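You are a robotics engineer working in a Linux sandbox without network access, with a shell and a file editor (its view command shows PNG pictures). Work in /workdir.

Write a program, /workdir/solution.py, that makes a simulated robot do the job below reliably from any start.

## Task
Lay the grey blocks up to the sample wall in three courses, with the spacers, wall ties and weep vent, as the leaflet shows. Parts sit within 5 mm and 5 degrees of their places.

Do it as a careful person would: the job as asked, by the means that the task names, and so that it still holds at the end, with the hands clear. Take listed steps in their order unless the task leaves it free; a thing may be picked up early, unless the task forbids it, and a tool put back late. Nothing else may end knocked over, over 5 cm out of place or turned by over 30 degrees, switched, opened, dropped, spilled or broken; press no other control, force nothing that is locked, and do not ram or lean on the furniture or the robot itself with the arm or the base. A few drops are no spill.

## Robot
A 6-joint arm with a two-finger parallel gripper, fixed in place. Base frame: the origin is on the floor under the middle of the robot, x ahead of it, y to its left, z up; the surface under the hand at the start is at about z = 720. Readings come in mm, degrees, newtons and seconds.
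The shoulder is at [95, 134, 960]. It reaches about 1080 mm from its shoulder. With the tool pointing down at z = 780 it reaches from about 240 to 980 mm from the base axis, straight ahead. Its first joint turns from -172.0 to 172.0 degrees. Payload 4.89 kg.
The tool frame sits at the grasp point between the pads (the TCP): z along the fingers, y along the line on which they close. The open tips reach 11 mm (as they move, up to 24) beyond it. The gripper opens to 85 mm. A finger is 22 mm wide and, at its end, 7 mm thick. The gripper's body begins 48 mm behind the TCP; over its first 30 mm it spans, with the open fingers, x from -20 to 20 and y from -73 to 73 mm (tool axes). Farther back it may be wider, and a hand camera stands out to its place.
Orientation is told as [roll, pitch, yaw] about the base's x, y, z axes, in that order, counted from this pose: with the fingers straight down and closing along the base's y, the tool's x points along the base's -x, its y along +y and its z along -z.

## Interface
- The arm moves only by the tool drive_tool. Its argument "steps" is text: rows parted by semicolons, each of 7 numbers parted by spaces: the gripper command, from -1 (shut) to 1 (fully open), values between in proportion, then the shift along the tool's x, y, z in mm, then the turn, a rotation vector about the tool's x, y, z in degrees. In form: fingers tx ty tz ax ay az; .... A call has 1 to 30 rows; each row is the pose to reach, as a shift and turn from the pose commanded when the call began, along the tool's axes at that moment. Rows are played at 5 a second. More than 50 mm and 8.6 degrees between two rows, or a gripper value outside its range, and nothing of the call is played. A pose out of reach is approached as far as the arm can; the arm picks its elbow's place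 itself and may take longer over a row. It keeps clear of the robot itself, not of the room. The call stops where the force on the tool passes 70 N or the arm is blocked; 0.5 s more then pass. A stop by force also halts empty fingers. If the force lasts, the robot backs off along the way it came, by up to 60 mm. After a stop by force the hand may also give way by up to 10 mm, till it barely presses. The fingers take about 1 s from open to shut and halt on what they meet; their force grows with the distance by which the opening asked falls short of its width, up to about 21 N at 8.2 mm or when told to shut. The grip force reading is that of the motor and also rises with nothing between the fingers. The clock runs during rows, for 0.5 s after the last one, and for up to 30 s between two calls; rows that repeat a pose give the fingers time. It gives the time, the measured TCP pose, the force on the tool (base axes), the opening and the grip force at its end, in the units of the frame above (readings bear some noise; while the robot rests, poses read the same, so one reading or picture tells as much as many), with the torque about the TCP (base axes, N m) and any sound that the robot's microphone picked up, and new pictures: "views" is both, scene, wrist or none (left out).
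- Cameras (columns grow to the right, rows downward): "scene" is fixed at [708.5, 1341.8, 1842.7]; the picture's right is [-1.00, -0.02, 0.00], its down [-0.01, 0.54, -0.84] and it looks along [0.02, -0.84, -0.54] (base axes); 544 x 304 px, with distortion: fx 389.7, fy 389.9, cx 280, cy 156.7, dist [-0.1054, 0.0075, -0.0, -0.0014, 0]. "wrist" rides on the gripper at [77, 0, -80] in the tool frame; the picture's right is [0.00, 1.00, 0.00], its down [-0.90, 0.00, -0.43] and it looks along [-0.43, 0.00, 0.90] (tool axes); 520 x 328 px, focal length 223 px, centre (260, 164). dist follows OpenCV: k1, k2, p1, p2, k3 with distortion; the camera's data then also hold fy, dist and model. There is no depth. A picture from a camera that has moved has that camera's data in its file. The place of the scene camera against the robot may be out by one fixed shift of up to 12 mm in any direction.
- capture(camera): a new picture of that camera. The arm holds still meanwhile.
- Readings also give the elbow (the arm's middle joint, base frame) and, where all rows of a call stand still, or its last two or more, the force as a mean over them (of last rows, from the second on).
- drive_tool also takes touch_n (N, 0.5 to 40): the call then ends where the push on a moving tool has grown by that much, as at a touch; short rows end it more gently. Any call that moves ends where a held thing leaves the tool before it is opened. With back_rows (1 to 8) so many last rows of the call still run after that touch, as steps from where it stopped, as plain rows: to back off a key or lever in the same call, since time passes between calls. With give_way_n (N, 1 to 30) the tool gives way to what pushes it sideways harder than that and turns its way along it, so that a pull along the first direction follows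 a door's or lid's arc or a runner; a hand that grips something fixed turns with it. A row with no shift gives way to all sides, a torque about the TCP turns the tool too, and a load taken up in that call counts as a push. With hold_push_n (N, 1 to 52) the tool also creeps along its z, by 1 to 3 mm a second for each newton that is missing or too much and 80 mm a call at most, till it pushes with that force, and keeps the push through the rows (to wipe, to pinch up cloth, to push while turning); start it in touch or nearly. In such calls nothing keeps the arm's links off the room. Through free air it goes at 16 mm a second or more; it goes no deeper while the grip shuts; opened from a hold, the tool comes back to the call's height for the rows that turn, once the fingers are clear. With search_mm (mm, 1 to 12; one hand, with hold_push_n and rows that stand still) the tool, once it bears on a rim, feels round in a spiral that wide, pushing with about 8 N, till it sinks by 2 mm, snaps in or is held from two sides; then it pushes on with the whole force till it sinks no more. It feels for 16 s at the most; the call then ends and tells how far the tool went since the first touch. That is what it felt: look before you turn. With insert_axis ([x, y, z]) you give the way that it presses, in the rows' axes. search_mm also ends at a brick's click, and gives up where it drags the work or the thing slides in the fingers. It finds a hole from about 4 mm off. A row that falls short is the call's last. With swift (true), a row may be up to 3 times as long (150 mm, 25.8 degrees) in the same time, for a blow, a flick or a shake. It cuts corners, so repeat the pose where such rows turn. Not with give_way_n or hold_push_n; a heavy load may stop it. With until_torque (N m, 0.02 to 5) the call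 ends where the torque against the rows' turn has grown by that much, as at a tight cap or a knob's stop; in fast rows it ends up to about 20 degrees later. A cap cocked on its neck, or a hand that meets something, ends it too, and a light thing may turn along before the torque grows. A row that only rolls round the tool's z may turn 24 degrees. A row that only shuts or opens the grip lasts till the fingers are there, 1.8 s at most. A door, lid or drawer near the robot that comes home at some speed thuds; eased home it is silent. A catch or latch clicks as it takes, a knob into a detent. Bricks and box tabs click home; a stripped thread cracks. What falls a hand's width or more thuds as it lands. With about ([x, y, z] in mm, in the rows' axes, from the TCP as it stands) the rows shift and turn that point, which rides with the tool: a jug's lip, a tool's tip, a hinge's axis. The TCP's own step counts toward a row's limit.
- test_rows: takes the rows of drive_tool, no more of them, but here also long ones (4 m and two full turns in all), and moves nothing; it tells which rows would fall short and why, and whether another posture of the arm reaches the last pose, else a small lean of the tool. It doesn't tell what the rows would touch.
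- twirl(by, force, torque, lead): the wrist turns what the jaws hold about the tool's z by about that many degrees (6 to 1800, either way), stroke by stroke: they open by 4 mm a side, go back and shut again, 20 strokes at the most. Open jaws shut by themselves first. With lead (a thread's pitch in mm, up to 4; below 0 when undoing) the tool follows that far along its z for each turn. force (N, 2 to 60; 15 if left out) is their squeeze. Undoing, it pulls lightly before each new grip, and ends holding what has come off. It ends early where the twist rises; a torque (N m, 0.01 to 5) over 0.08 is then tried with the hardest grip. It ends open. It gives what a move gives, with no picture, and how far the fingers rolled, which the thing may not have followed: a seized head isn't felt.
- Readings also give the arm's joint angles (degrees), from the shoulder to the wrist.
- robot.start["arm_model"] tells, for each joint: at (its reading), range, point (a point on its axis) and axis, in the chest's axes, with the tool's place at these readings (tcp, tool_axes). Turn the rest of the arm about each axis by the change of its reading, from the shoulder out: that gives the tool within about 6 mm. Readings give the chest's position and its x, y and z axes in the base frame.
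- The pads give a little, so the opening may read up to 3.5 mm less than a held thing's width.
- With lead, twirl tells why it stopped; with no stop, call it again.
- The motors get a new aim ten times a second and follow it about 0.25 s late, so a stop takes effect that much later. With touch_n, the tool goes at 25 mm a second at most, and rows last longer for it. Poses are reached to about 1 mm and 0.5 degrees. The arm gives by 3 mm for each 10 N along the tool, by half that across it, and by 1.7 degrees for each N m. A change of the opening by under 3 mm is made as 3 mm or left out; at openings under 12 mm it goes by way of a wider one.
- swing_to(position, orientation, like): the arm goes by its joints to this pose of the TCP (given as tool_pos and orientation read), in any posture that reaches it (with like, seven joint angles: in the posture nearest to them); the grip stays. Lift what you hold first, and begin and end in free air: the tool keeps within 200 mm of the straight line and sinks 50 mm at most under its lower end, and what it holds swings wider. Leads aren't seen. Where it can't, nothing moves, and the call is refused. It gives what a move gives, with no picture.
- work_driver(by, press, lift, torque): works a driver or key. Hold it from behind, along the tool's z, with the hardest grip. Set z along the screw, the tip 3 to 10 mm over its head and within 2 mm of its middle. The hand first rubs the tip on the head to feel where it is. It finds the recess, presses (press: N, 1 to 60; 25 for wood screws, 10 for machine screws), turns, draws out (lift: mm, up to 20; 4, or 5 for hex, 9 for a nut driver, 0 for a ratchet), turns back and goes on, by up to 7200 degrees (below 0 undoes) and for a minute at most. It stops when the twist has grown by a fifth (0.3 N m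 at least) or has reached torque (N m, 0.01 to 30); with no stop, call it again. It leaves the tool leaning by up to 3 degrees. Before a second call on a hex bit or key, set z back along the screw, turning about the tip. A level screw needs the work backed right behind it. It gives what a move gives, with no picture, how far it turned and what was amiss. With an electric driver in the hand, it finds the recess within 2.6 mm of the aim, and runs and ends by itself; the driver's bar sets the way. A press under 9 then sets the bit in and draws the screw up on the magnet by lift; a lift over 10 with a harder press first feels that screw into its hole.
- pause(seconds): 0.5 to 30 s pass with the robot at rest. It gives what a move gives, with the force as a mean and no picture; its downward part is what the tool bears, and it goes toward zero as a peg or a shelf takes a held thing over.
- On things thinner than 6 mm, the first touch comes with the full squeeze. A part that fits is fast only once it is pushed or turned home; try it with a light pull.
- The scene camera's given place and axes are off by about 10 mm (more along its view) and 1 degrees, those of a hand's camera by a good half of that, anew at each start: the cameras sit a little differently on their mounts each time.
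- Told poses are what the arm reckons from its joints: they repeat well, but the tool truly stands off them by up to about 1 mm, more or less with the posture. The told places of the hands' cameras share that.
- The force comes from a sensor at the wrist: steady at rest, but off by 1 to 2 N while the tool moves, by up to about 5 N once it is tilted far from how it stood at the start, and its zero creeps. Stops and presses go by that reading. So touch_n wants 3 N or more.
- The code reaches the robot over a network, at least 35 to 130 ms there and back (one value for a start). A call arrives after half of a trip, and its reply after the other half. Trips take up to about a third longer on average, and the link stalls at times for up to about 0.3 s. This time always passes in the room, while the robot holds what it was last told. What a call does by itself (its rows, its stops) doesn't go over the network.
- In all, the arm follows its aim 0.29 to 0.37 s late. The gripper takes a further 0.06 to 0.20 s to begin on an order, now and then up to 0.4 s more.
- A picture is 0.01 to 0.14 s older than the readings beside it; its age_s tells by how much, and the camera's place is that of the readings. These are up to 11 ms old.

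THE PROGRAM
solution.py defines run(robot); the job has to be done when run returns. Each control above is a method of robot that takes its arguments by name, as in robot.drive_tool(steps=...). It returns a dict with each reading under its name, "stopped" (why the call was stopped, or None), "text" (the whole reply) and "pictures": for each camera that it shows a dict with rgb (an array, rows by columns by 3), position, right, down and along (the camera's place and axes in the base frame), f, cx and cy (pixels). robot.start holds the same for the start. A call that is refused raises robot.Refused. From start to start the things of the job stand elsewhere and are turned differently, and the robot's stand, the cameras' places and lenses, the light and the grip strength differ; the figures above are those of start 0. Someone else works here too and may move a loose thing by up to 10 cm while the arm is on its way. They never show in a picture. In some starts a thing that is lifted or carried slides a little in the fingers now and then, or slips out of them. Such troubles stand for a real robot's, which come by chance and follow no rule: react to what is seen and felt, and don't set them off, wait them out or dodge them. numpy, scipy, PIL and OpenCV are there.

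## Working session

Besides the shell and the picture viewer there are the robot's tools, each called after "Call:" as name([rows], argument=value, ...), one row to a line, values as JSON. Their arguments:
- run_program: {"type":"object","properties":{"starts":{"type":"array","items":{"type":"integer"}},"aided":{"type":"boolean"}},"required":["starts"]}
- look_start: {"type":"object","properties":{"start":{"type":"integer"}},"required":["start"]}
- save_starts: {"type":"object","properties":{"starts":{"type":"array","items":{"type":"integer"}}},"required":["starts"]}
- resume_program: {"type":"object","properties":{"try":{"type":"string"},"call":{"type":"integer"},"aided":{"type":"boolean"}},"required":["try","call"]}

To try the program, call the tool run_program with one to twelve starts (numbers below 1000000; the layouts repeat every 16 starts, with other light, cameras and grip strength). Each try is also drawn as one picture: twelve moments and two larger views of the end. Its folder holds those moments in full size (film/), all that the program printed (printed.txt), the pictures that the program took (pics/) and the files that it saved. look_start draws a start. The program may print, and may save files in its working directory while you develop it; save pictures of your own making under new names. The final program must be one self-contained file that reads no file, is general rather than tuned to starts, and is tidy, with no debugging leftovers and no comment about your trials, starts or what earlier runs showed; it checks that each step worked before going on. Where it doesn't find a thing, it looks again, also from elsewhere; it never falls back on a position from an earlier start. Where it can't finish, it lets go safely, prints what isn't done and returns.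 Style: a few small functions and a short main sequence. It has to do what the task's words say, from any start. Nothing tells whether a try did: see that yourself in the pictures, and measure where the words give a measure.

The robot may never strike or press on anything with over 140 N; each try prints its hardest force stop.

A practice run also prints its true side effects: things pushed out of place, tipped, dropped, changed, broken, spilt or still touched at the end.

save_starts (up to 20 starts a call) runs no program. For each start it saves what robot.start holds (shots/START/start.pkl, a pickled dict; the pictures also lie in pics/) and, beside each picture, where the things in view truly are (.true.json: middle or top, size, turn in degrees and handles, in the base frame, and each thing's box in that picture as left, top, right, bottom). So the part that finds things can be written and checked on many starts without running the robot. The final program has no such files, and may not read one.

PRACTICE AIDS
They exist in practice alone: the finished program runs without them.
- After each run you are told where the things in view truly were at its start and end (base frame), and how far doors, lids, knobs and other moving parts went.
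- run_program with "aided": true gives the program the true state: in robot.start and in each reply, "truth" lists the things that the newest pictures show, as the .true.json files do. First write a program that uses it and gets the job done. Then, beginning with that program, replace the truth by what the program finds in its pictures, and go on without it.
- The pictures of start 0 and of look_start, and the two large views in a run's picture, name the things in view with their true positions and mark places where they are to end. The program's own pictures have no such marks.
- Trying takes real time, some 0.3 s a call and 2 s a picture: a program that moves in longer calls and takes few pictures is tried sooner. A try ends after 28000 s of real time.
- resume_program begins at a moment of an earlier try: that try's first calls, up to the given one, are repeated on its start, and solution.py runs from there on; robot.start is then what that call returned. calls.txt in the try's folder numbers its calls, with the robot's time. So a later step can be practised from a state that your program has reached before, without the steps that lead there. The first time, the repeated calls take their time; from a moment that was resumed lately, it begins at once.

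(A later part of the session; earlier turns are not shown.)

```bash
cd /workdir && cat build.sh && cat ed.py && wc -l src/*.py && cat src/a_geom.py src/b_arm.py
```

```text
#!/bin/bash
# build.sh dev|final
cd /workdir/src
cat [a-h]_*.py > ../v/lib.py; echo 'def LOG(*a,**k): pass' >> ../v/lib.py
if [ "$1" = final ]; then cat [a-h]_*.py | grep -v '#dev$' > ../solution.py
else cat [a-h]_*.py z_dev.py > ../solution.py; fi
python3 -m py_compile ../solution.py && wc -l ../solution.py
p='/workdir/src/'
def sub(f,a,b):
    s=open(p+f).read(); assert s.count(a)==1,(f,a,s.count(a)); open(p+f,'w').write(s.replace(a,b))
def cut(f,a,b,new):
    s=open(p+f).read(); i=s.index(a); j=s.index(b,i) if b else len(s); open(p+f,'w').write(s[:i]+new+s[j:])
  139 src/a_geom.py
  119 src/b_arm.py
  194 src/c_view.py
  132 src/d_things.py
   45 src/dev_phys.py
   41 src/dev_survey.py
  135 src/e_find.py
  135 src/f_site.py
  147 src/g_plan.py
  194 src/h_act.py
   39 src/z_dev.py
 1320 total
"""Builds the block leaf of a cavity wall, step by step as the leaflet shows.

Poses are 4 x 4 matrices in the base frame, in mm. The wall's frame lies on the bench top under the
middle of the row of pegs: x runs along the wall, y towards the sample wall, z up.
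"""
import heapq
import itertools
from collections import namedtuple
from functools import lru_cache

import cv2
import numpy as np
from scipy.ndimage import maximum_filter
from scipy.optimize import least_squares
from scipy.signal import fftconvolve
from scipy.spatial.transform import Rotation

BENCH_Z = 720.0
PLATE = 8.0
BLOCK_WIDTH, BLOCK_HEIGHT, JOINT = 56.0, 57.15, 9.5
COURSE = BLOCK_HEIGHT + JOINT
PITCH = 101.6
HOLE_RADIUS, STUD, STUD_TIP, FLANGE = 14.0, 14.0, 10.4, 25.0
PEGS = PITCH * np.array([-1.5, -0.5, 0.5, 1.5])
BRICK_HOLES = np.array([[x, 183.8, 142.0] for x in (-156.6, -101.6, -46.6, 46.6, 101.6, 156.6)])
BRICK_HOLE_RADIUS = 17.0
BRACKETS = np.array([[-PITCH, 94.7, PLATE + BLOCK_HEIGHT], [PITCH, 94.7, PLATE + BLOCK_HEIGHT],
                     [0.0, 94.7, PLATE + BLOCK_HEIGHT + COURSE]])
TIE_LENGTH, TIE_HALF_WIDTH, TIE_HOOK, WIRE = 107.0, 16.0, 30.5, 2.4
VENT_SIZE = np.array([68.0, 7.0, 62.5])
FULL_OPEN = 85.0
UP = np.array([0.0, 0.0, 1.0])
DOWNWARD = np.diag([-1.0, 1.0, -1.0])


class Trouble(Exception):
    """A move that did not work; it may be tried again after a fresh look."""


# ---------------------------------------------------------------- geometry

def frame(rotation, position):
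    T = np.eye(4)
    T[:3, :3], T[:3, 3] = rotation, position
    return T


def shift(x=0.0, y=0.0, z=0.0):
    return frame(np.eye(3), (x, y, z))


def turn(x=0.0, y=0.0, z=0.0):
    """A turn by a rotation vector, in degrees."""
    return frame(cv2.Rodrigues(np.radians([x, y, z]).astype(float))[0], 0)


def nudges(rows):
    """Poses from rows of three shifts and a rotation vector."""
    poses = np.tile(np.eye(4), (len(rows), 1, 1))
    poses[:, :3, :3], poses[:, :3, 3] = Rotation.from_rotvec(rows[:, 3:], degrees=True).as_matrix(), rows[:, :3]
    return poses


def nudge(six):
    return nudges(np.array([six], float))[0]


def inverse(T):
    return frame(T[:3, :3].T, -T[:3, :3].T @ T[:3, 3])


def apply(T, points):
    return np.asarray(points, float) @ T[:3, :3].T + T[:3, 3]


def unit(v):
    return v / (np.linalg.norm(v, axis=-1, keepdims=True) + 1e-12)


def rotation_vector(T):
    return Rotation.from_matrix(T[:3, :3]).as_rotvec(degrees=True)


def gap(A, B):
    """Distance and angle between two poses."""
    return np.linalg.norm(A[:3, 3] - B[:3, 3]), np.linalg.norm(rotation_vector(inverse(A) @ B))


def heading(T):
    return np.degrees(np.arctan2(T[1, 0], T[0, 0]))


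def tilt(T):
    return np.degrees(np.arccos(np.clip(abs(T[2, 2]), 0, 1)))


def circle(count):
    angle = np.linspace(0, 2 * np.pi, count, endpoint=False)
    return np.c_[np.cos(angle), np.sin(angle), 0 * angle]


def box(x, y, z, T=np.eye(4)):
    """A box as (pose of its middle, half sizes), from its three ranges in the frame T."""
    low, high = np.array([x, y, z], float).T
    return T @ shift(*(low + high) / 2), abs(high - low) / 2


def moved(T, boxes):
    return [(T @ middle, half) for middle, half in boxes]


def corners(one_box):
    middle, half = one_box
    return apply(middle, half * np.array(list(itertools.product((-1, 1), repeat=3))))


def in_box_frames(points, boxes):
    middles = np.array([middle for middle, _ in boxes])
    local = (points[None] - middles[:, None, :3, 3]) @ middles[:, :3, :3]
    return local, np.array([half for _, half in boxes])[:, None]


def distance_to(boxes, points):
    """Signed distance from each point to the nearest box."""
    local, half = in_box_frames(points, boxes)
    out = abs(local) - half
    return (np.linalg.norm(np.maximum(out, 0), axis=2) + np.minimum(out.max(2), 0)).min(0)


def hidden_by(boxes, points, eye):
    """Which points have a box between them and the eye."""
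    if not boxes or not len(points):
        return np.zeros(len(points), bool)
    start, half = in_box_frames(points + 3 * unit(eye - points), boxes)
    ray = in_box_frames(eye[None], boxes)[0] - start + 1e-9
    a, b = (-half - start) / ray, (half - start) / ray
    enter, leave = np.minimum(a, b).max(2), np.maximum(a, b).min(2)
    return (np.maximum(enter, 0) < np.minimum(leave, 1)).any(0)


# ---------------------------------------------------------------- the arm

NO_LOAD = np.zeros((0, 3))


def tip_reach(opening):
    """How far the fingertips stand beyond the TCP; the linkage pushes them out as they shut."""
    return np.sqrt(57.5 ** 2 - (opening / 2 - 5.7) ** 2) - 33.0


def finger_boxes(opening, margin=0.0):
    tip, inner, m = tip_reach(opening), opening / 2, margin
    return [box((-w - m, w + m), (side * (inner - m), side * (inner + thick + m)), (tip - back, tip - front + m))
            for side in (-1, 1) for w, thick, front, back in ((11, 7, 1, 40), (7, 13, 4, 45), (13, 27, 44, 90))]


@lru_cache
def hand_balls(opening):
    """Balls (x, y, z, radius) in the tool's frame that cover the fingers, the body and the camera."""
    tip, inner = tip_reach(opening), opening / 2
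    layers = [(0, 7, 11), (6, 7.5, 11), (12, 9, 11), (20, 11, 11), (30, 13, 11), (38, 15, 13), (47, 30, 16),
              (60, 31, 20), (75, 31, 20)]
    fingers = [(x * wide, side * (inner + y * thick), tip - back, 0) for back, thick, wide in layers
               for side in (-1, 1) for x in (-1, 0, 1) for y in (0, 1)]
    body = [(0, y, -68, 21) for y in (-20, 0, 20)] + [(0, y, -90, 18) for y in (-45, 45)]
    body += [(0, 0, z, 42) for z in range(-105, -280, -25)]
    camera = [(85, y, -96, 22) for y in (-10, 10)] + [(55, 0, -125, 20)]
    return np.array(fingers + body + camera, float)


class Arm:
    """Kinematics and straight moves."""

    def __init__(self, robot):
        self.robot, self.reply, self.asked = robot, robot.start, FULL_OPEN
        model = robot.start["arm_model"]
        point, side = np.array(model["point"]), np.array(model["axis"][1])
        self.shoulder = point[0] + robot.start["chest position"]
        flat = point - np.outer((point - point[0]) @ side, side)
        self.upper, self.fore = np.linalg.norm(flat[3] - flat[1]), np.linalg.norm(flat[4] - flat[3])
        self.offset = (point[5] - point[0]) @ side
        self.wrist = abs((point[6] - point[5]) @ model["axis"][5])
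        self.hand = abs((model["tcp"] - point[5]) @ model["axis"][6])

    @property
    def tool(self):
        rotation = Rotation.from_euler("xyz", self.reply["orientation"], degrees=True).as_matrix()
        return frame(rotation @ DOWNWARD, self.reply["tool_pos"])

    @property
    def opening(self):
        return self.reply["opening"]

    def wrist_axes(self, position, along):
        """The wrist's centre, the axis of the elbow and the axis of the fifth joint."""
        centre = position - self.hand * along
        x, y, _ = centre - self.shoulder
        swing = np.arctan2(y, x) - np.arcsin(min(1, self.offset / np.hypot(x, y)))
        side = np.array([-np.sin(swing), np.cos(swing), 0])
        return centre, side, unit(np.cross(along, side))

    def roll(self, T):
        """The angle of the last joint."""
        fifth = self.wrist_axes(T[:3, 3], T[:3, 2])[2]
        return np.degrees(np.arctan2(fifth @ T[:3, 1], -fifth @ T[:3, 0]))

    def link_balls(self, T):
        """Balls that cover the forearm and the wrist with the tool at T; None if T is out of reach."""
        centre, side, fifth = self.wrist_axes(T[:3, 3], T[:3, 2])
        fourth = centre - self.wrist * fifth
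        span = fourth - self.offset * side - self.shoulder
        length, ahead = np.linalg.norm(span), np.cross(side, UP)
        if not 230 < length < self.upper + self.fore - 4 or span @ ahead < 60 \
                or abs(self.roll(T)) > 170 or abs(side @ T[:3, 2]) > 0.94:
            return None
        along = (self.upper ** 2 - self.fore ** 2 + length ** 2) / (2 * length)
        elbow = self.shoulder + unit(span) * along + unit(np.cross(span, side)) * np.sqrt(self.upper ** 2 - along ** 2)
        end = self.shoulder + span
        links = [(elbow, end, 52, 10), (end - 20 * side, fourth, 45, 5), (fourth - 20 * fifth, centre, 45, 4)]
        return np.vstack([np.c_[np.linspace(a, b, n), np.full(n, radius)] for a, b, radius, n in links])

    def clearance(self, T, opening, obstacles, load=NO_LOAD):
        """The room round the arm, the hand and the points that it carries, with the tool at T."""
        links = self.link_balls(T)
        if links is None:
            return -np.inf
        hand = np.vstack([hand_balls(opening), np.c_[load, np.zeros(len(load))]])
        balls = np.vstack([np.c_[apply(T, hand[:, :3]), hand[:, 3]], links])
        return (distance_to(obstacles, balls[:, :3]) - balls[:, 3]).min()

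    def path(self, start, goal, step=40.0, angle=7.5):
        """A straight way that starts and ends gently, keeps level things level and the last joint in range."""
        *_, z, w = Rotation.from_matrix(goal[:3, :3] @ start[:3, :3].T).as_quat()
        yaw = 2 * np.degrees(np.arctan2(z, w))
        yaw += 360 * round((self.roll(start) - self.roll(goal) - yaw) / 360)
        swing, way = rotation_vector(turn(z=-yaw) @ goal @ inverse(start)), (goal - start)[:3, 3]
        rows = int(np.ceil(max(np.linalg.norm(way) / step, np.hypot(yaw, np.linalg.norm(swing)) / angle, 0.5)))
        marks = np.r_[(np.arange(rows) + 0.5) / rows, 1, 1]
        return [frame((turn(z=s * yaw) @ turn(*s * swing) @ start)[:3, :3], start[:3, 3] + s * way) for s in marks]

    def play(self, poses, **options):
        """Drives through the poses; gives the reason if the robot stopped short."""
        for first in range(0, len(poses), 30):
            here, fingers = inverse(self.tool), 2 * self.asked / FULL_OPEN - 1
            steps = [here @ T for T in poses[first:first + 30]]
            rows = [" ".join(f"{v:.3f}" for v in (fingers, *T[:3, 3], *rotation_vector(T))) for T in steps]
            self.reply = self.robot.drive_tool(steps="; ".join(rows), **options)
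            if self.reply["stopped"]:
                return self.reply["stopped"]
        return None

    def move(self, goal, **options):
        return self.play(self.path(self.tool, goal), **options)

    def set_fingers(self, opening):
        self.asked = float(np.clip(opening, 0, FULL_OPEN))
        self.play([self.tool] * 2)
```

```bash
cd /workdir && cat src/c_view.py src/d_things.py
```

```text
# ---------------------------------------------------------------- pictures

class View:
    """A picture of the hand's camera; `mount` corrects the camera's told pose."""

    def __init__(self, picture, tool, opening, mount):
        self.shot, self.tool, self.fields = (picture, tool, opening), tool, {}
        self.told = frame(np.c_[picture["right"], picture["down"], picture["along"]], picture["position"])
        self.camera = self.told @ nudge(mount)
        self.eye = self.camera[:3, 3]
        self.focal, self.centre = picture["f"], np.array([picture["cx"], picture["cy"]]) - 0.5
        fingers = np.zeros(picture["rgb"].shape[:2], np.uint8)
        for finger in moved(tool, finger_boxes(opening)):
            cv2.fillConvexPoly(fingers, cv2.convexHull(self.project(corners(finger)).astype(np.int32)), 1)
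        self.rgb = picture["rgb"].astype(np.float32)
        self.rgb[fingers > 0] = np.nan

    def project(self, points):
        local = apply(inverse(self.camera), points)
        return local[..., :2] / np.maximum(local[..., 2:], 1) * self.focal + self.centre

    def colours(self, points):
        return sample(self.rgb, self.project(points))

    def field(self, finder, blur):
        if (finder, blur) not in self.fields:
            self.fields[finder, blur] = smoothed(self.field(finder, 0), blur) if blur else finder(self.rgb)
        return self.fields[finder, blur]

    def rectified(self, grid, blockers):
        """The picture on a grid of points; NaN where they are hidden or seen too flat."""
        coarse = grid[::4, ::4]
        hidden = hidden_by(blockers, coarse.reshape(-1, 3), self.eye).reshape(coarse.shape[:2])
        hidden |= unit(self.eye - coarse)[..., 2] < 0.5
        colours = self.colours(grid)
        colours[cv2.resize(hidden.astype(np.float32), grid.shape[1::-1]) > 0.2] = np.nan
        return colours


def sample(image, pixels):
    """The image's values at an array of (column, row) places; NaN outside."""
    flat = pixels.reshape(-1, 2).astype(np.float32)
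    rows = np.resize(flat, (len(flat) // 1024 + 1, 1024, 2))
    values = cv2.remap(image, rows, None, cv2.INTER_LINEAR, borderValue=(np.nan,) * 4)
    return values.reshape(-1, *image.shape[2:])[:len(flat)].reshape(*pixels.shape[:-1], *image.shape[2:])


def smoothed(image, blur):
    """A blurred image that keeps its NaN to themselves."""
    known = cv2.GaussianBlur(np.isfinite(image).astype(np.float32), (0, 0), blur)
    return cv2.GaussianBlur(np.nan_to_num(image), (0, 0), blur) / np.maximum(known, 1e-3) + 0 * image


def mean_of(values, axis=0, prior=1e-6):
    """The mean of what is not NaN; `prior` counts as that many more zeros."""
    return np.nansum(values, axis) / (np.isfinite(values).sum(axis) + prior)


def peaks(score, size, least):
    """Indices of the local maxima, best first."""
    found = np.argwhere((score == maximum_filter(score, size)) & (score > least))
    return sorted(map(tuple, found), key=lambda index: -score[index])


def edge_field(rgb):
    """Edges as vectors with twice the angle of their normal; a clear edge has length 1 in any light."""
    rgb = smoothed(rgb, 0.7)
    dx, dy = cv2.Sobel(rgb, -1, 1, 0) / 8, cv2.Sobel(rgb, -1, 0, 1) / 8
    size = np.sqrt((dx * dx + dy * dy).sum(2)) + 1e-3
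    scale = size * (cv2.dilate(np.nan_to_num(size), np.ones((5, 5))) + 1 + 0.015 * rgb.mean(2))
    return np.dstack([(dx * dx - dy * dy).sum(2) / scale, 2 * (dx * dy).sum(2) / scale])


def wire_field(rgb):
    """Thin lines that are brighter and bluer than both their sides, in the same form."""
    shine = smoothed(np.log(rgb[..., 2] + 15), 0.8)
    dx, dy, dxx, dyy, dxy = (cv2.Sobel(shine, -1, a, b) / 4 for a, b in ((1, 0), (0, 1), (2, 0), (0, 2), (1, 1)))
    field = np.dstack([dyy - dxx, -2 * dxy])
    size = np.linalg.norm(field, axis=2) + 1e-6
    ridge = np.maximum(np.minimum(size, -dxx - dyy) - 0.5 * np.hypot(dx, dy), 0)
    return field * (ridge / (ridge + 0.04) / size)[..., None]


def doubled(tangents):
    """What the edge field shows where an edge runs along these tangents."""
    x, y = tangents[..., 0], tangents[..., 1]
    return np.stack([y * y - x * x, -2 * x * y], -1)


def level_grid(T, x, y, z, step):
    """A grid of points on a level plane of the frame T."""
    xs, ys = np.meshgrid(np.arange(x[0], x[1], step), np.arange(y[0], y[1], step))
    return apply(T, np.stack([xs, ys, np.full(xs.shape, z)], -1))


# ---------------------------------------------------------------- finding shapes by their edges
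# An edge sample is a row of: point, tangent, the normals of the two faces that meet there, and how far
# the edge is seen beside the point (the two sides of a wire).

def segment(a, b, face_a=UP, face_b=UP, spacing=6.0, beside=0.0):
    a, b = np.array(a, float), np.array(b, float)
    count = max(1, round(np.linalg.norm(b - a) / spacing))
    points = a + np.outer((np.arange(count) + 0.5) / count, b - a)
    return np.hstack([points, np.tile(np.r_[unit(b - a), face_a, face_b, beside], (count, 1))])


def wire(a, b, sides=(0.0,), spacing=6.0):
    return np.vstack([segment(a, b, 0 * UP, 0 * UP, spacing, beside) for beside in sides])


def ring(middle, radius, count=24, face=UP, outer=False):
    out, face = circle(count), np.tile(face, (count, 1))
    return np.c_[middle + radius * out, np.cross(UP, out), face, out if outer else face, np.zeros(count)]


def rectangle(x, y, z, spacing=6.0):
    points = [(x[0], y[0], z), (x[1], y[0], z), (x[1], y[1], z), (x[0], y[1], z)]
    return np.vstack([segment(a, b, spacing=spacing) for a, b in zip(points, points[1:] + points[:1])])


def outline(one_box, spacing=6.0):
    """All twelve edges of a box."""
    middle, half = one_box
    return np.vstack([segment(*apply(middle, half * (i * b + j * c + [-a, a])), middle[:3, :3] @ b * i,
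                              middle[:3, :3] @ c * j, spacing)
                      for a, b, c in (np.roll(np.eye(3), k, 0) for k in range(3)) for i in (-1, 1) for j in (-1, 1)])


def visible(view, edges, T, blockers):
    """The edge samples that face the camera and have nothing before them."""
    points = apply(T, edges[:, :3])
    to_eye = unit(view.eye - points) @ T[:3, :3]
    facing = np.maximum((to_eye * edges[:, 6:9]).sum(1), (to_eye * edges[:, 9:12]).sum(1)) > 0.1
    facing |= ~edges[:, 6:9].any(1)
    facing &= abs((to_eye * edges[:, 3:6]).sum(1)) < 0.95
    return edges[facing & ~hidden_by(blockers, points, view.eye)]


def evidence(view, edges, poses, finder=edge_field, blur=0):
    """How well the picture shows each edge sample (columns) at each of the poses (rows); NaN if unseen."""
    local = (inverse(view.camera) @ poses).astype(np.float32)
    edges, rotations = edges.astype(np.float32), local[:, :3, :3].transpose(0, 2, 1)
    points, tangents = edges[:, :3] @ rotations + local[:, None, :3, 3], edges[:, 3:6] @ rotations
    depth = np.maximum(points[..., 2:], 1)
    rays = points[..., :2] / depth
    along = unit(tangents[..., :2] - rays * tangents[..., 2:])
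    rays += along[..., ::-1] * np.float32([1, -1]) * edges[:, 12:] / depth
    return (sample(view.field(finder, blur), rays * view.focal + view.centre) * doubled(along)).sum(-1)


def quality(views, edges, T, blockers=(), finder=edge_field):
    """How clearly the edges are there, from 0 to about 0.8."""
    values = [evidence(view, visible(view, edges, T, blockers), T[None], finder)[0] for view in views]
    return mean_of(np.concatenate(values), prior=0.05 * len(edges))


def refine(views, edges, T, spread, blockers=(), pivot=np.eye(4), blurs=(3, 1.5, 0), finder=edge_field):
    """The pose near T that the pictures show best. `spread` is the doubt in the six freedoms of the pivot."""
    seen = [(view, visible(view, edges, T, blockers)) for view in views]
    random = np.random.default_rng(0)
    mean, scatter = np.zeros(6), np.diag(np.array(spread, float))
    freedoms = np.count_nonzero(spread)
    for blur in np.repeat(blurs, 2 + freedoms // 2):
        steps = mean + random.standard_normal((30 * freedoms, len(scatter))) @ scatter
        poses = T @ pivot @ nudges(steps) @ inverse(pivot)
        score = sum(np.nan_to_num(evidence(view, some, poses, finder, blur), nan=0.1).sum(1) for view, some in seen)
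        best = steps[np.argsort(-score)[:5 * freedoms]]
        scatter = np.linalg.qr(np.vstack([(best - mean) * np.sqrt(0.9 / len(best)), 0.3 * scatter]), "r")
        mean = best.mean(0)
    return T @ pivot @ nudge(mean) @ inverse(pivot)


def correlate(field, edges, step, yaws):
    """For each place of a level edge field: how well a flat outline fits there, and at which heading."""
    field = np.nan_to_num(field) @ np.complex64([1, -1j])
    reach = int(np.linalg.norm(edges[:, :2], axis=1).max() / step) + 2
    scores = []
    for yaw in yaws:
        kernel, T = np.zeros((2 * reach + 1,) * 2, np.complex64), turn(z=yaw)
        columns, rows = np.rint(reach - apply(T, edges[:, :3])[:, :2] / step).astype(int).T
        np.add.at(kernel, (rows, columns), doubled(apply(T, edges[:, 3:6])) @ [1, 1j] / len(edges))
        scores.append(fftconvolve(field, kernel, "same").real)
    return np.max(scores, 0), np.array(yaws)[np.argmax(scores, 0)]


def spot(views, edges, area, yaws, count, blockers=(), step=2.5, finder=edge_field):
    """Likely poses, in an area (frame, x range, y range), of a thing with this flat outline on its top."""
    T, x, y = area
    grid = level_grid(T, x, y, np.median(edges[:, 2]), step)
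    field = mean_of([finder(view.rectified(grid, blockers)) for view in views], prior=0.3)
    score, yaw = correlate(smoothed(field.astype(np.float32), 1), edges, step, yaws)
    return [T @ shift(x[0] + step * column, y[0] + step * row) @ turn(z=yaw[row, column])
            for row, column in peaks(score, 15, 0.05)[:count]]


# ---------------------------------------------------------------- the things of the job

Grip = namedtuple("Grip", "pose width cost")


class Kind:
    """A sort of part. `turns` leave it the same, `entry` is how deep it goes into its place, `drop` how far
    it may be let sink there, `touch` the push that shows it is down, and `rest` how it lies on the bench.
    `sliding` and `slipping` are the doubts in its pose on the bench and in the fingers."""

    def __init__(self, name, boxes, edges, grips, turns, entry, drop=0, touch=4, rest=np.eye(4),
                 sliding=(3, 3, 0, 0, 0, 2), slipping=(3, 0.5, 3, 0.5, 3, 0.5)):
        self.name, self.boxes, self.edges, self.grips, self.turns = name, boxes, edges, grips, turns
        self.entry, self.drop, self.touch, self.rest = entry, drop, touch, rest
        self.sliding, self.slipping = sliding, slipping
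        self.points = np.vstack([np.vstack([corners(one), outline(one, 25)[:, :3]]) for one in boxes])


class Part:
    def __init__(self, kind, pose):
        self.kind, self.pose = kind, pose

    @property
    def boxes(self):
        return moved(self.pose, self.kind.boxes)

    @property
    def points(self):
        return apply(self.pose, self.kind.points)


def grip(anchor, width, depth, pitch=0, cost=0.0):
    """The fingers close along the anchor's y, with their tips that far beyond it."""
    return Grip(anchor @ turn(y=pitch) @ frame(DOWNWARD, 0) @ shift(z=depth - tip_reach(width)),
                width, cost + abs(pitch) / 5)


def about_z(step):
    return [turn(z=yaw) for yaw in range(0, 360, step)]


def block_kind(name, holes):
    x, y = (np.ptp(holes) + PITCH - JOINT) / 2, BLOCK_WIDTH / 2
    edges = [rectangle((-x, x), (-y, y), BLOCK_HEIGHT)] + [ring((hole, 0, BLOCK_HEIGHT), HOLE_RADIUS) for hole in holes]
    grips = [grip(shift(z=42) @ half, BLOCK_WIDTH, 20, pitch) for half in about_z(180) for pitch in range(-40, 41, 10)]
    return Kind(name, [box((-x, x), (-y, y), (0, BLOCK_HEIGHT))], np.vstack(edges), grips, about_z(180), STUD,
                touch=4 + 0.1 * x)


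def spacer_kind():
    top = 2 * STUD + JOINT
    edges = [ring((0, 0, STUD), FLANGE, 36, -UP, True), ring((0, 0, top - STUD), FLANGE, 36, UP, True),
             ring((0, 0, 0), STUD_TIP, 16, -UP), ring((0, 0, top), STUD_TIP, 16)]
    boxes = [box((-23, 23), (-12, 12), (STUD, top - STUD), turn(z=yaw)) for yaw in (0, 60, 120)]
    grips = [grip(shift(z=top / 2) @ yaw, 2 * FLANGE, 7 - abs(pitch) / 15, pitch)
             for yaw in about_z(20) for pitch in (0, -22, 22, -44, 44)]
    return Kind("spacer", boxes + [box((-11, 11), (-11, 11), (0, top))], np.vstack(edges), grips, about_z(45), STUD, 8,
                sliding=(3, 3, 0, 0, 0, 0), slipping=(2, 2, 2, 3, 3, 0))


TIE_MIDDLE = shift(-TIE_LENGTH / 2)


def tie_wires():
    """The tie lies along x, with its knees at the origin and its hooks down."""
    x, y, z = -TIE_LENGTH, TIE_HALF_WIDTH, -TIE_HOOK
    bends = [(0, y, z), (0, y, 0), (x, y, 0), (x, -y, 0), (0, -y, 0), (0, -y, z)]
    return list(zip(bends, bends[1:]))


def tie_kind():
    boxes = [box(*zip(np.minimum(a, b) - WIRE, np.maximum(a, b) + WIRE)) for a, b in tie_wires()]
    edges = np.vstack([wire(a, b, (-WIRE, WIRE), 4) for a, b in tie_wires()])
    backs = {44: 0, 52: 1, 36: 1, 26: 3, 12: 6, 66: 6, 80: 6, 92: 6}
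    grips = [grip(shift(-back) @ turn(x=roll) @ turn(z=yaw), 2 * (TIE_HALF_WIDTH + WIRE), depth, pitch,
                  cost + (11 - depth) / 2 + yaw / 60 + abs(roll) / 3)
             for back, cost in backs.items() for yaw in (0, 180) for pitch in range(-45, 46, 15)
             for depth, roll in ((11, 0), (7, 0), (11, -15), (11, 15))]
    grips += [grip(shift(-back, side * TIE_HALF_WIDTH) @ turn(x=roll) @ half, 2 * WIRE, 7, cost=15 + backs[back])
              for back in (44, 80) for side in (-1, 1) for roll in range(0, 360, 15) for half in about_z(180)]
    return Kind("tie", boxes, edges, grips, about_z(360), TIE_HOOK + WIRE, 7, rest=turn(y=-15.5) @ inverse(TIE_MIDDLE),
                slipping=(2, 1, 2, 3, 3, 1))


def vent_kind():
    """The vent stands along x, its grille towards -x."""
    x, y, z = VENT_SIZE
    body = box((-x / 2, x / 2), (-y / 2, y / 2), (0, z))
    grips = [grip(shift(z=z) @ half, y, 12) for half in about_z(180)]
    return Kind("vent", [body], outline(body, 3), grips, about_z(360), BLOCK_HEIGHT, 10)


FULL, HALF = block_kind("block", (-PITCH / 2, PITCH / 2)), block_kind("half block", (0,))
SPACER, TIE, VENT = spacer_kind(), tie_kind(), vent_kind()


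def leaflet_steps():
    """The parts and their places in the wall's frame, in the leaflet's order."""
    def blocks(course, *places):
        return [(kind, shift(x, 0, PLATE + course * COURSE)) for kind, x in places]

    def spacers(course):
        return [(SPACER, shift(x, 0, PLATE + course * COURSE + BLOCK_HEIGHT - STUD)) for x in PEGS]

    def ties(brackets):
        return [(TIE, shift(*hole + WIRE * UP) @ turn(z=90)) for hole in brackets]
    pair = (FULL, -PITCH), (FULL, PITCH)
    return (blocks(0, *pair) + [(VENT, shift(0, 6, PLATE) @ turn(z=90))] + spacers(0) + ties(BRACKETS[:2])
            + blocks(1, (FULL, 0), (HALF, PEGS[0]), (HALF, PEGS[3])) + spacers(1) + ties(BRACKETS[2:])
            + blocks(2, *pair))


BENCH = (-553, 553), (-225, 422)
TALL_BOXES = [box((-198.5, 198.5), (113, 138), (0, 147)), box((-198.5, 198.5), (138, 230), (0, 142)),  # sample wall
              box((-240, 240), (254, 425), (0, 102)), box((-256, 256), (236, 460), (102, 125)),  # leaflet's stand
              box((-228, 228), (0, 120), (0, 300), shift(0, 236, 125) @ turn(x=-24))]  # leaflet
ROOM_BOXES = (TALL_BOXES + [box(*BENCH, (-40, 0)), box((-212, 212), (-36, 232), (0, PLATE)),
                            box((645, 1200), (-195, 500), (-700, 1200)), box((570, 700), (174, 500), (-20, 1200))]
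              + [box((x - 11, x + 11), (-11, 11), (0, PLATE + STUD)) for x in PEGS]
              + [box((x - 26, x + 26), (86, 113), (z - 4, z)) for x, _, z in BRACKETS])
WALL_TOP = np.vstack([ring(hole, BRICK_HOLE_RADIUS) for hole in BRICK_HOLES]
                     + [rectangle((-198.5, 198.5), (113, 138), 147, 12)])
WALL_EDGES = np.vstack([WALL_TOP] + [ring((x, 0, PLATE + STUD), STUD_TIP, 16) for x in PEGS]
                       + [ring(hole + (x, 0, 0), 4.5, 8) for hole in BRACKETS for x in (-TIE_HALF_WIDTH, TIE_HALF_WIDTH)])
RAILS = [((-100, 100), (39.5, 63.5)), ((-100, 100), (-60.5, -44))]
RACK_BOXES = ([box(x, y, (0, 32.5)) for x, y in RAILS]
              + [box((-154, 100), (-65, 68), (0, 4)), box((-145, -122), (-28, 28), (0, 16))])
RACK_EDGES = np.vstack([rectangle(x, y, 32.5) for x, y in RAILS]
                       + [ring((x + side, 51.4, 32.5), 4.5, 8) for x in (-69.8, 0, 69.8) for side in (-16, 16)])
VENT_IN_RACK = shift(-133.6, 1, 4.5) @ turn(z=90)
```

```bash
cd /workdir && cat src/e_find.py src/f_site.py
```

```text
# ---------------------------------------------------------------- finding the things in pictures

LEVEL = (3, 3, 0, 0, 0, 3)
CLEAR, LIKELY = 0.5, 0.35


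def best_fits(views, edges, guesses, spread, blockers=()):
    """(quality, pose) for each guess, best first."""
    poses = [refine(views, edges, T, spread, blockers) for T in guesses]
    return sorted(((quality(views, edges, T, blockers), T) for T in poses), key=lambda fit: -fit[0])


def overlaps(part, others, depth=5.0):
    core = np.array([middle[:3, 3] for middle, _ in part.boxes])
    return any(distance_to(other.boxes, np.vstack([part.points, core])).min() < -depth for other in others)


def spot_wall(view):
    """(quality, rough pose) of the sample wall in one picture."""
    area = shift(*view.eye[:2], BENCH_Z), (-700, 700), (-700, 700)
    guesses = spot([view], WALL_TOP, area, range(0, 360, 3), 6, step=4)
    return max(best_fits([view], WALL_TOP, guesses, (5, 5, 8, 0, 0, 2)), key=lambda fit: fit[0], default=(0, None))


def find_blocks(views, area, blockers, known):
    found = []
    for kind in (FULL, HALF):
        guesses = spot(views, kind.edges, area, range(0, 180, 4), 12, blockers)
        for grade, T in best_fits(views, kind.edges, guesses, LEVEL, blockers):
            if grade > CLEAR and not overlaps(Part(kind, T), known + found):
                found.append(Part(kind, T))
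    return found


def redness(rgb):
    return np.clip((np.log((rgb[..., 0] + 10) / (rgb[..., 1] + 10)) - 0.4) / 0.3, 0, 1)


def find_spacers(views, area, blockers, known, floor=0.0):
    """Upright ones, and those that lie on the rim of their flange."""
    middle, found = shift(z=STUD + JOINT / 2), []
    grid = level_grid(*area, floor + 20, 4)
    red = smoothed(mean_of([redness(view.rectified(grid, blockers)) for view in views], prior=0.3), 2.5)
    for index in peaks(red, 9, 0.45):
        place = shift(*grid[index] - 20 * UP)
        fits = best_fits(views, SPACER.edges, [place], (3, 3, 0, 0, 0, 0), blockers)
        if fits[0][0] < CLEAR - 0.1:
            lying = [place @ yaw @ shift(z=height) @ turn(y=lean) @ inverse(middle)
                     for lean, height in ((44, 20.5), (90, FLANGE)) for yaw in about_z(45)]
            fits += best_fits(views, SPACER.edges, [place] + lying, (3, 3, 3, 10, 10, 0), blockers)
        grade, T = max(fits, key=lambda fit: fit[0])
        if grade > LIKELY - 0.1 and not overlaps(Part(SPACER, T), known + found):
            found.append(Part(SPACER, T))
    return found


TIE_LEG = wire((-TIE_LENGTH / 2, 0, 0), (TIE_LENGTH / 2, 0, 0))
TIE_LINES = np.vstack([wire(a, b, spacing=spacing) for (a, b), spacing in zip(tie_wires(), (8, 5, 2, 5, 8))])


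def tie_grade(views, T, blockers):
    return (quality(views, TIE_LINES, T, blockers, wire_field) + quality(views, TIE.edges, T, blockers)) / 2


def tie_on_leg(views, leg, blockers, floor):
    """(quality, pose) of the tie that has one of its legs there, with its loop towards the leg's -x."""
    poses = np.array([leg @ turn(x=roll) @ shift(TIE_LENGTH / 2 + along, side * TIE_HALF_WIDTH)
                      for along in (-12, -6, 0, 6, 12) for roll in range(0, 360, 10) for side in (-1, 1)])
    score = mean_of(np.hstack([evidence(view, TIE_LINES, poses, wire_field, 1.5) for view in views]), 1)
    lowest = (poses[:, 2, :3] @ TIE_LINES[:, :3].T + poses[:, 2, 3:]).min(1)
    score += 0.01 * poses[:, 2, 2] - 0.003 * np.maximum(floor - lowest, 0)
    T = refine(views, TIE_LINES, poses[score.argmax()], (4, 2, 3, 6, 3, 2), blockers, TIE_MIDDLE, (1.5, 0), wire_field)
    return tie_grade(views, T, blockers), T


def find_ties(views, area, blockers, known, wanted, heights=(10, 22, 34)):
    floor, found = area[0][2, 3], []
    legs = [T @ shift(z=z) for z in heights
            for T in spot(views, TIE_LEG + z * np.eye(13)[2], area, range(0, 180, 5), 20, blockers, finder=wire_field)]
    for leg in sorted(legs, key=lambda T: -quality(views, TIE_LEG, T, blockers, wire_field))[:40]:
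        if len(found) >= wanted:
            break
        if any(distance_to(part.boxes, apply(leg, TIE_LEG[:, :3])).mean() < 10 for part in known + found):
            continue
        leg = refine(views, TIE_LEG, leg, (8, 3, 8, 0, 10, 3), blockers, blurs=(1.5, 0), finder=wire_field)
        grade, T = max((tie_on_leg(views, leg @ half, blockers, floor) for half in about_z(180)), key=lambda fit: fit[0])
        tie = Part(TIE, T)
        DEBUG.append((round(grade, 2), T))  #dev
        if grade > 0.42 and tie.points[:, 2].min() > floor - 12 \
                and all(distance_to(part.boxes, tie.points).mean() > 10 for part in known + found):
            found.append(tie)
    return found


def find_rack(views, area, blockers):
    return best_fits(views, RACK_EDGES, spot(views, RACK_EDGES, area, range(0, 360, 4), 3, blockers), LEVEL, blockers)[0][1]


def find_vent(views, area, blockers, rack):
    grade, T = best_fits(views, VENT.edges, [rack @ VENT_IN_RACK], (2, 2, 2, 0, 0, 2), blockers)[0]
    return [Part(VENT, T)] if grade > LIKELY else []


WALL_MIDDLE = shift(0, 120, 100)


def sighting(view, wall):
    """(quality, points of the sample wall, their pixels) in one picture."""
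    T = refine([view], WALL_EDGES, wall, (8, 8, 8, 0, 0, 1), moved(wall, TALL_BOXES), WALL_MIDDLE, (6, 3, 1.5))
    T = refine([view], WALL_EDGES, T, (1.5, 1.5, 2, 0.5, 0.5, 0.5), moved(T, TALL_BOXES), WALL_MIDDLE, (1.5, 0, 0))
    edges = visible(view, WALL_EDGES, T, moved(T, TALL_BOXES))
    points = edges[evidence(view, edges, T[None])[0] > 0.4, :3]
    return quality([view], WALL_EDGES, T, moved(T, TALL_BOXES)), points, view.project(apply(T, points))


def calibrate(views, wall):
    """The wall's pose and the correction of the camera's mount, from views of the wall from several sides."""
    def placed(x):
        return wall @ shift(*x[6:9]) @ turn(z=x[9])

    def misfit(x):
        errors = [view.project(apply(view.camera @ inverse(view.told @ nudge(x[:6])) @ placed(x), points)) - pixels
                  for view, _, points, pixels in seen]
        return np.r_[np.vstack(errors).ravel(), x[:3] / 10, x[3:6]]
    x = np.zeros(10)
    for _ in range(2):
        seen = [(view, *sighting(view, placed(x))) for view in (View(*old.shot, x[:6]) for old in views)]
        seen = [entry for entry in seen if entry[1] > 0.4]
        if len(seen) < 4:
            raise Trouble("the sample wall is not seen clearly")
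        x = least_squares(misfit, x, loss="soft_l1", f_scale=0.4).x
    return placed(x), x[:6]
DEBUG=[]  #dev


# ---------------------------------------------------------------- moving about and looking

# A viewpoint is a target in the wall's frame and the bearing, lean and distance from which it is seen.
WALL_VIEWS = [((0, 110, 100), 90, 10, 330), ((-40, 100, 100), 20, 25, 260), ((0, 60, 100), -40, 0, 240),
              ((0, 90, 100), 90, 40, 300), ((0, 100, 100), 90, 5, 220), ((40, 100, 100), 160, 25, 260),
              ((0, 40, 100), 230, 0, 240)]
BENCH_VIEWS = [((-350, -80, 0), 180, 15, 400), ((-380, 150, 0), 170, 28, 430), ((-370, 230, 0), 110, 30, 430),
               ((-380, 60, 0), 100, 25, 420), ((-80, -70, 0), 90, 10, 400), ((150, -70, 0), 90, 10, 400),
               ((400, 80, 0), 100, 25, 380), ((380, 280, 0), 90, 20, 380), ((400, 170, 0), 0, 22, 380),
               ((380, -60, 0), 20, 20, 380)]
LOOKING_DOWN = frame([[0, 1, 0], [1, 0, 0], [0, 0, -1]], 0)
HEADROOM = box(*BENCH, (0, BLOCK_HEIGHT))


class Site:
    """The robot and what it knows of the bench. The pose of `held` is in the tool's frame."""

    def __init__(self, robot):
        self.robot, self.arm, self.mount = robot, Arm(robot), np.zeros(6)
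        self.camera = inverse(self.arm.tool) @ self.view(robot.start).told
        self.wall, self.rack, self.loose, self.laid, self.held = None, [], [], [], None

    def view(self, reply):
        return View(reply["pictures"]["wrist"], self.arm.tool, self.arm.opening, self.mount)

    def snap(self):
        return self.view(self.robot.capture(camera="wrist"))

    def obstacles(self, but=None):
        parts = [part for part in self.loose + self.laid if part is not but]
        return moved(self.wall, ROOM_BOXES) + self.rack + boxes_of(parts)

    def go(self, *stops, **options):
        """Drives straight from stop to stop; it is trouble if anything ends the move."""
        legs = zip((self.arm.tool, *stops), stops)
        stopped = self.arm.play([T for a, b in legs for T in self.arm.path(a, b)], **options)
        if stopped:
            raise Trouble(stopped)


def boxes_of(parts):
    return [one for part in parts for one in part.boxes]


def waypoints(site, T):
    """Poses above T and drawn back from it, towards the robot or the front of the bench."""
    inwards, front = unit((site.arm.shoulder - T[:3, 3]) * [1, 1, 0]), -site.wall[:3, 1]
    rises = {max(0, site.wall[2, 3] + height - T[2, 3]) for height in (0, 160, 230, 300)}
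    backs = 0 * front, 60 * inwards, 200 * inwards, 100 * front, 300 * front, 100 * (front - site.wall[:3, 0])
    return [shift(*back + rise * UP) @ T for rise in rises for back in backs]


def travel(site, goal):
    """Goes through free air by the shortest way that leaves room, over anything that may lie on the bench."""
    arm, start = site.arm, site.arm.tool
    obstacles = site.obstacles() + moved(site.wall, [HEADROOM])

    def room(T):
        return arm.clearance(T, round(arm.asked), obstacles, site.held.points if site.held else NO_LOAD)

    def risk(a, b):
        total = 0
        for T in arm.path(a, b, step=15, angle=5):
            if (free := room(T)) < least:
                return np.inf
            total += max(0, 20 - free) ** 2 / 4
        return total
    least = min(room(start), room(goal), 4) - 3
    stops = [start, goal] + [T for end in (start, goal) for T in waypoints(site, end) if room(T) > 4]
    queue, reached = [(0, 0, True, (0,))], set()
    while queue and queue[0][0] < np.inf:
        _, cost, checked, way = heapq.heappop(queue)
        here = stops[way[-1]]
        if way[-1] in reached:
            continue
        if not checked:
            cost += risk(stops[way[-2]], here)
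            heapq.heappush(queue, (cost + gap(here, goal)[0], cost, True, way))
        elif here is goal:
            return site.go(*[stops[index] for index in way[1:]])
        else:
            reached.add(way[-1])
            for index, T in enumerate(stops):
                more = cost + 40 + gap(here, T)[0]
                heapq.heappush(queue, (more + gap(T, goal)[0], more, False, way + (index,)))
    raise Trouble("there is no clear way for the arm")


def look(site, viewpoints):
    """Pictures from as near to the viewpoints as there is room for."""
    views, obstacles = [], site.obstacles() + moved(site.wall, [HEADROOM])
    changes = sorted(itertools.product(range(-60, 61, 15), range(-20, 31, 10)), key=lambda c: abs(c[0]) / 15 + abs(c[1]) / 10)
    for target, bearing, lean, distance in viewpoints:
        poses = (site.wall @ shift(*target) @ turn(z=bearing + more) @ turn(y=-lean - steeper) @ LOOKING_DOWN
                 @ shift(z=-distance) @ inverse(site.camera) for more, steeper in changes)
        T = next((T for T in poses if site.arm.clearance(T, FULL_OPEN, obstacles) > 15), None)
        if T is not None:
            travel(site, T)
            views.append(site.snap())
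    return views


def find_wall(site):
    """Finds the sample wall from high up, then measures it and the camera's mount from near by."""
    home = site.arm.tool
    for swing in (0, -45, 45, -90, 90):
        site.go(shift(*home[:2, 3], 1230) @ turn(z=swing) @ turn(y=-12) @ frame(DOWNWARD, 0))
        grade, site.wall = spot_wall(site.snap())
        if grade < CLEAR:
            continue
        grade, site.wall = spot_wall(*look(site, [((0, 60, 100), 90, 15, 420)]))
        if grade > CLEAR:
            site.wall, site.mount = calibrate(look(site, WALL_VIEWS), site.wall)
            return
    raise Trouble("the sample wall is not to be seen")


def survey(site, swing=0):
    """Finds the rack and all loose parts anew; `swing` turns the bearings for another look."""
    site.arm.asked = FULL_OPEN
    views = look(site, [(target, bearing + swing, *rest) for target, bearing, *rest in BENCH_VIEWS])
    area, laid = (site.wall, (-590, 590), (-260, 440)), site.laid
    blockers = moved(site.wall, TALL_BOXES) + boxes_of(laid)
    rack = find_rack(views, area, blockers)
    site.rack = moved(rack, RACK_BOXES)
    found = find_blocks(views, area, blockers, laid)
    blockers += boxes_of(found)
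    found += find_spacers(views, area, blockers, laid + found)
    found += find_ties(views, area, blockers, laid + found, len(BRACKETS) - sum(part.kind is TIE for part in laid))
    if not any(part.kind is VENT for part in laid):
        found += find_vent(views, area, blockers + site.rack, rack)
    site.loose = found
    LOG(site, "survey", views=views)  #dev
```

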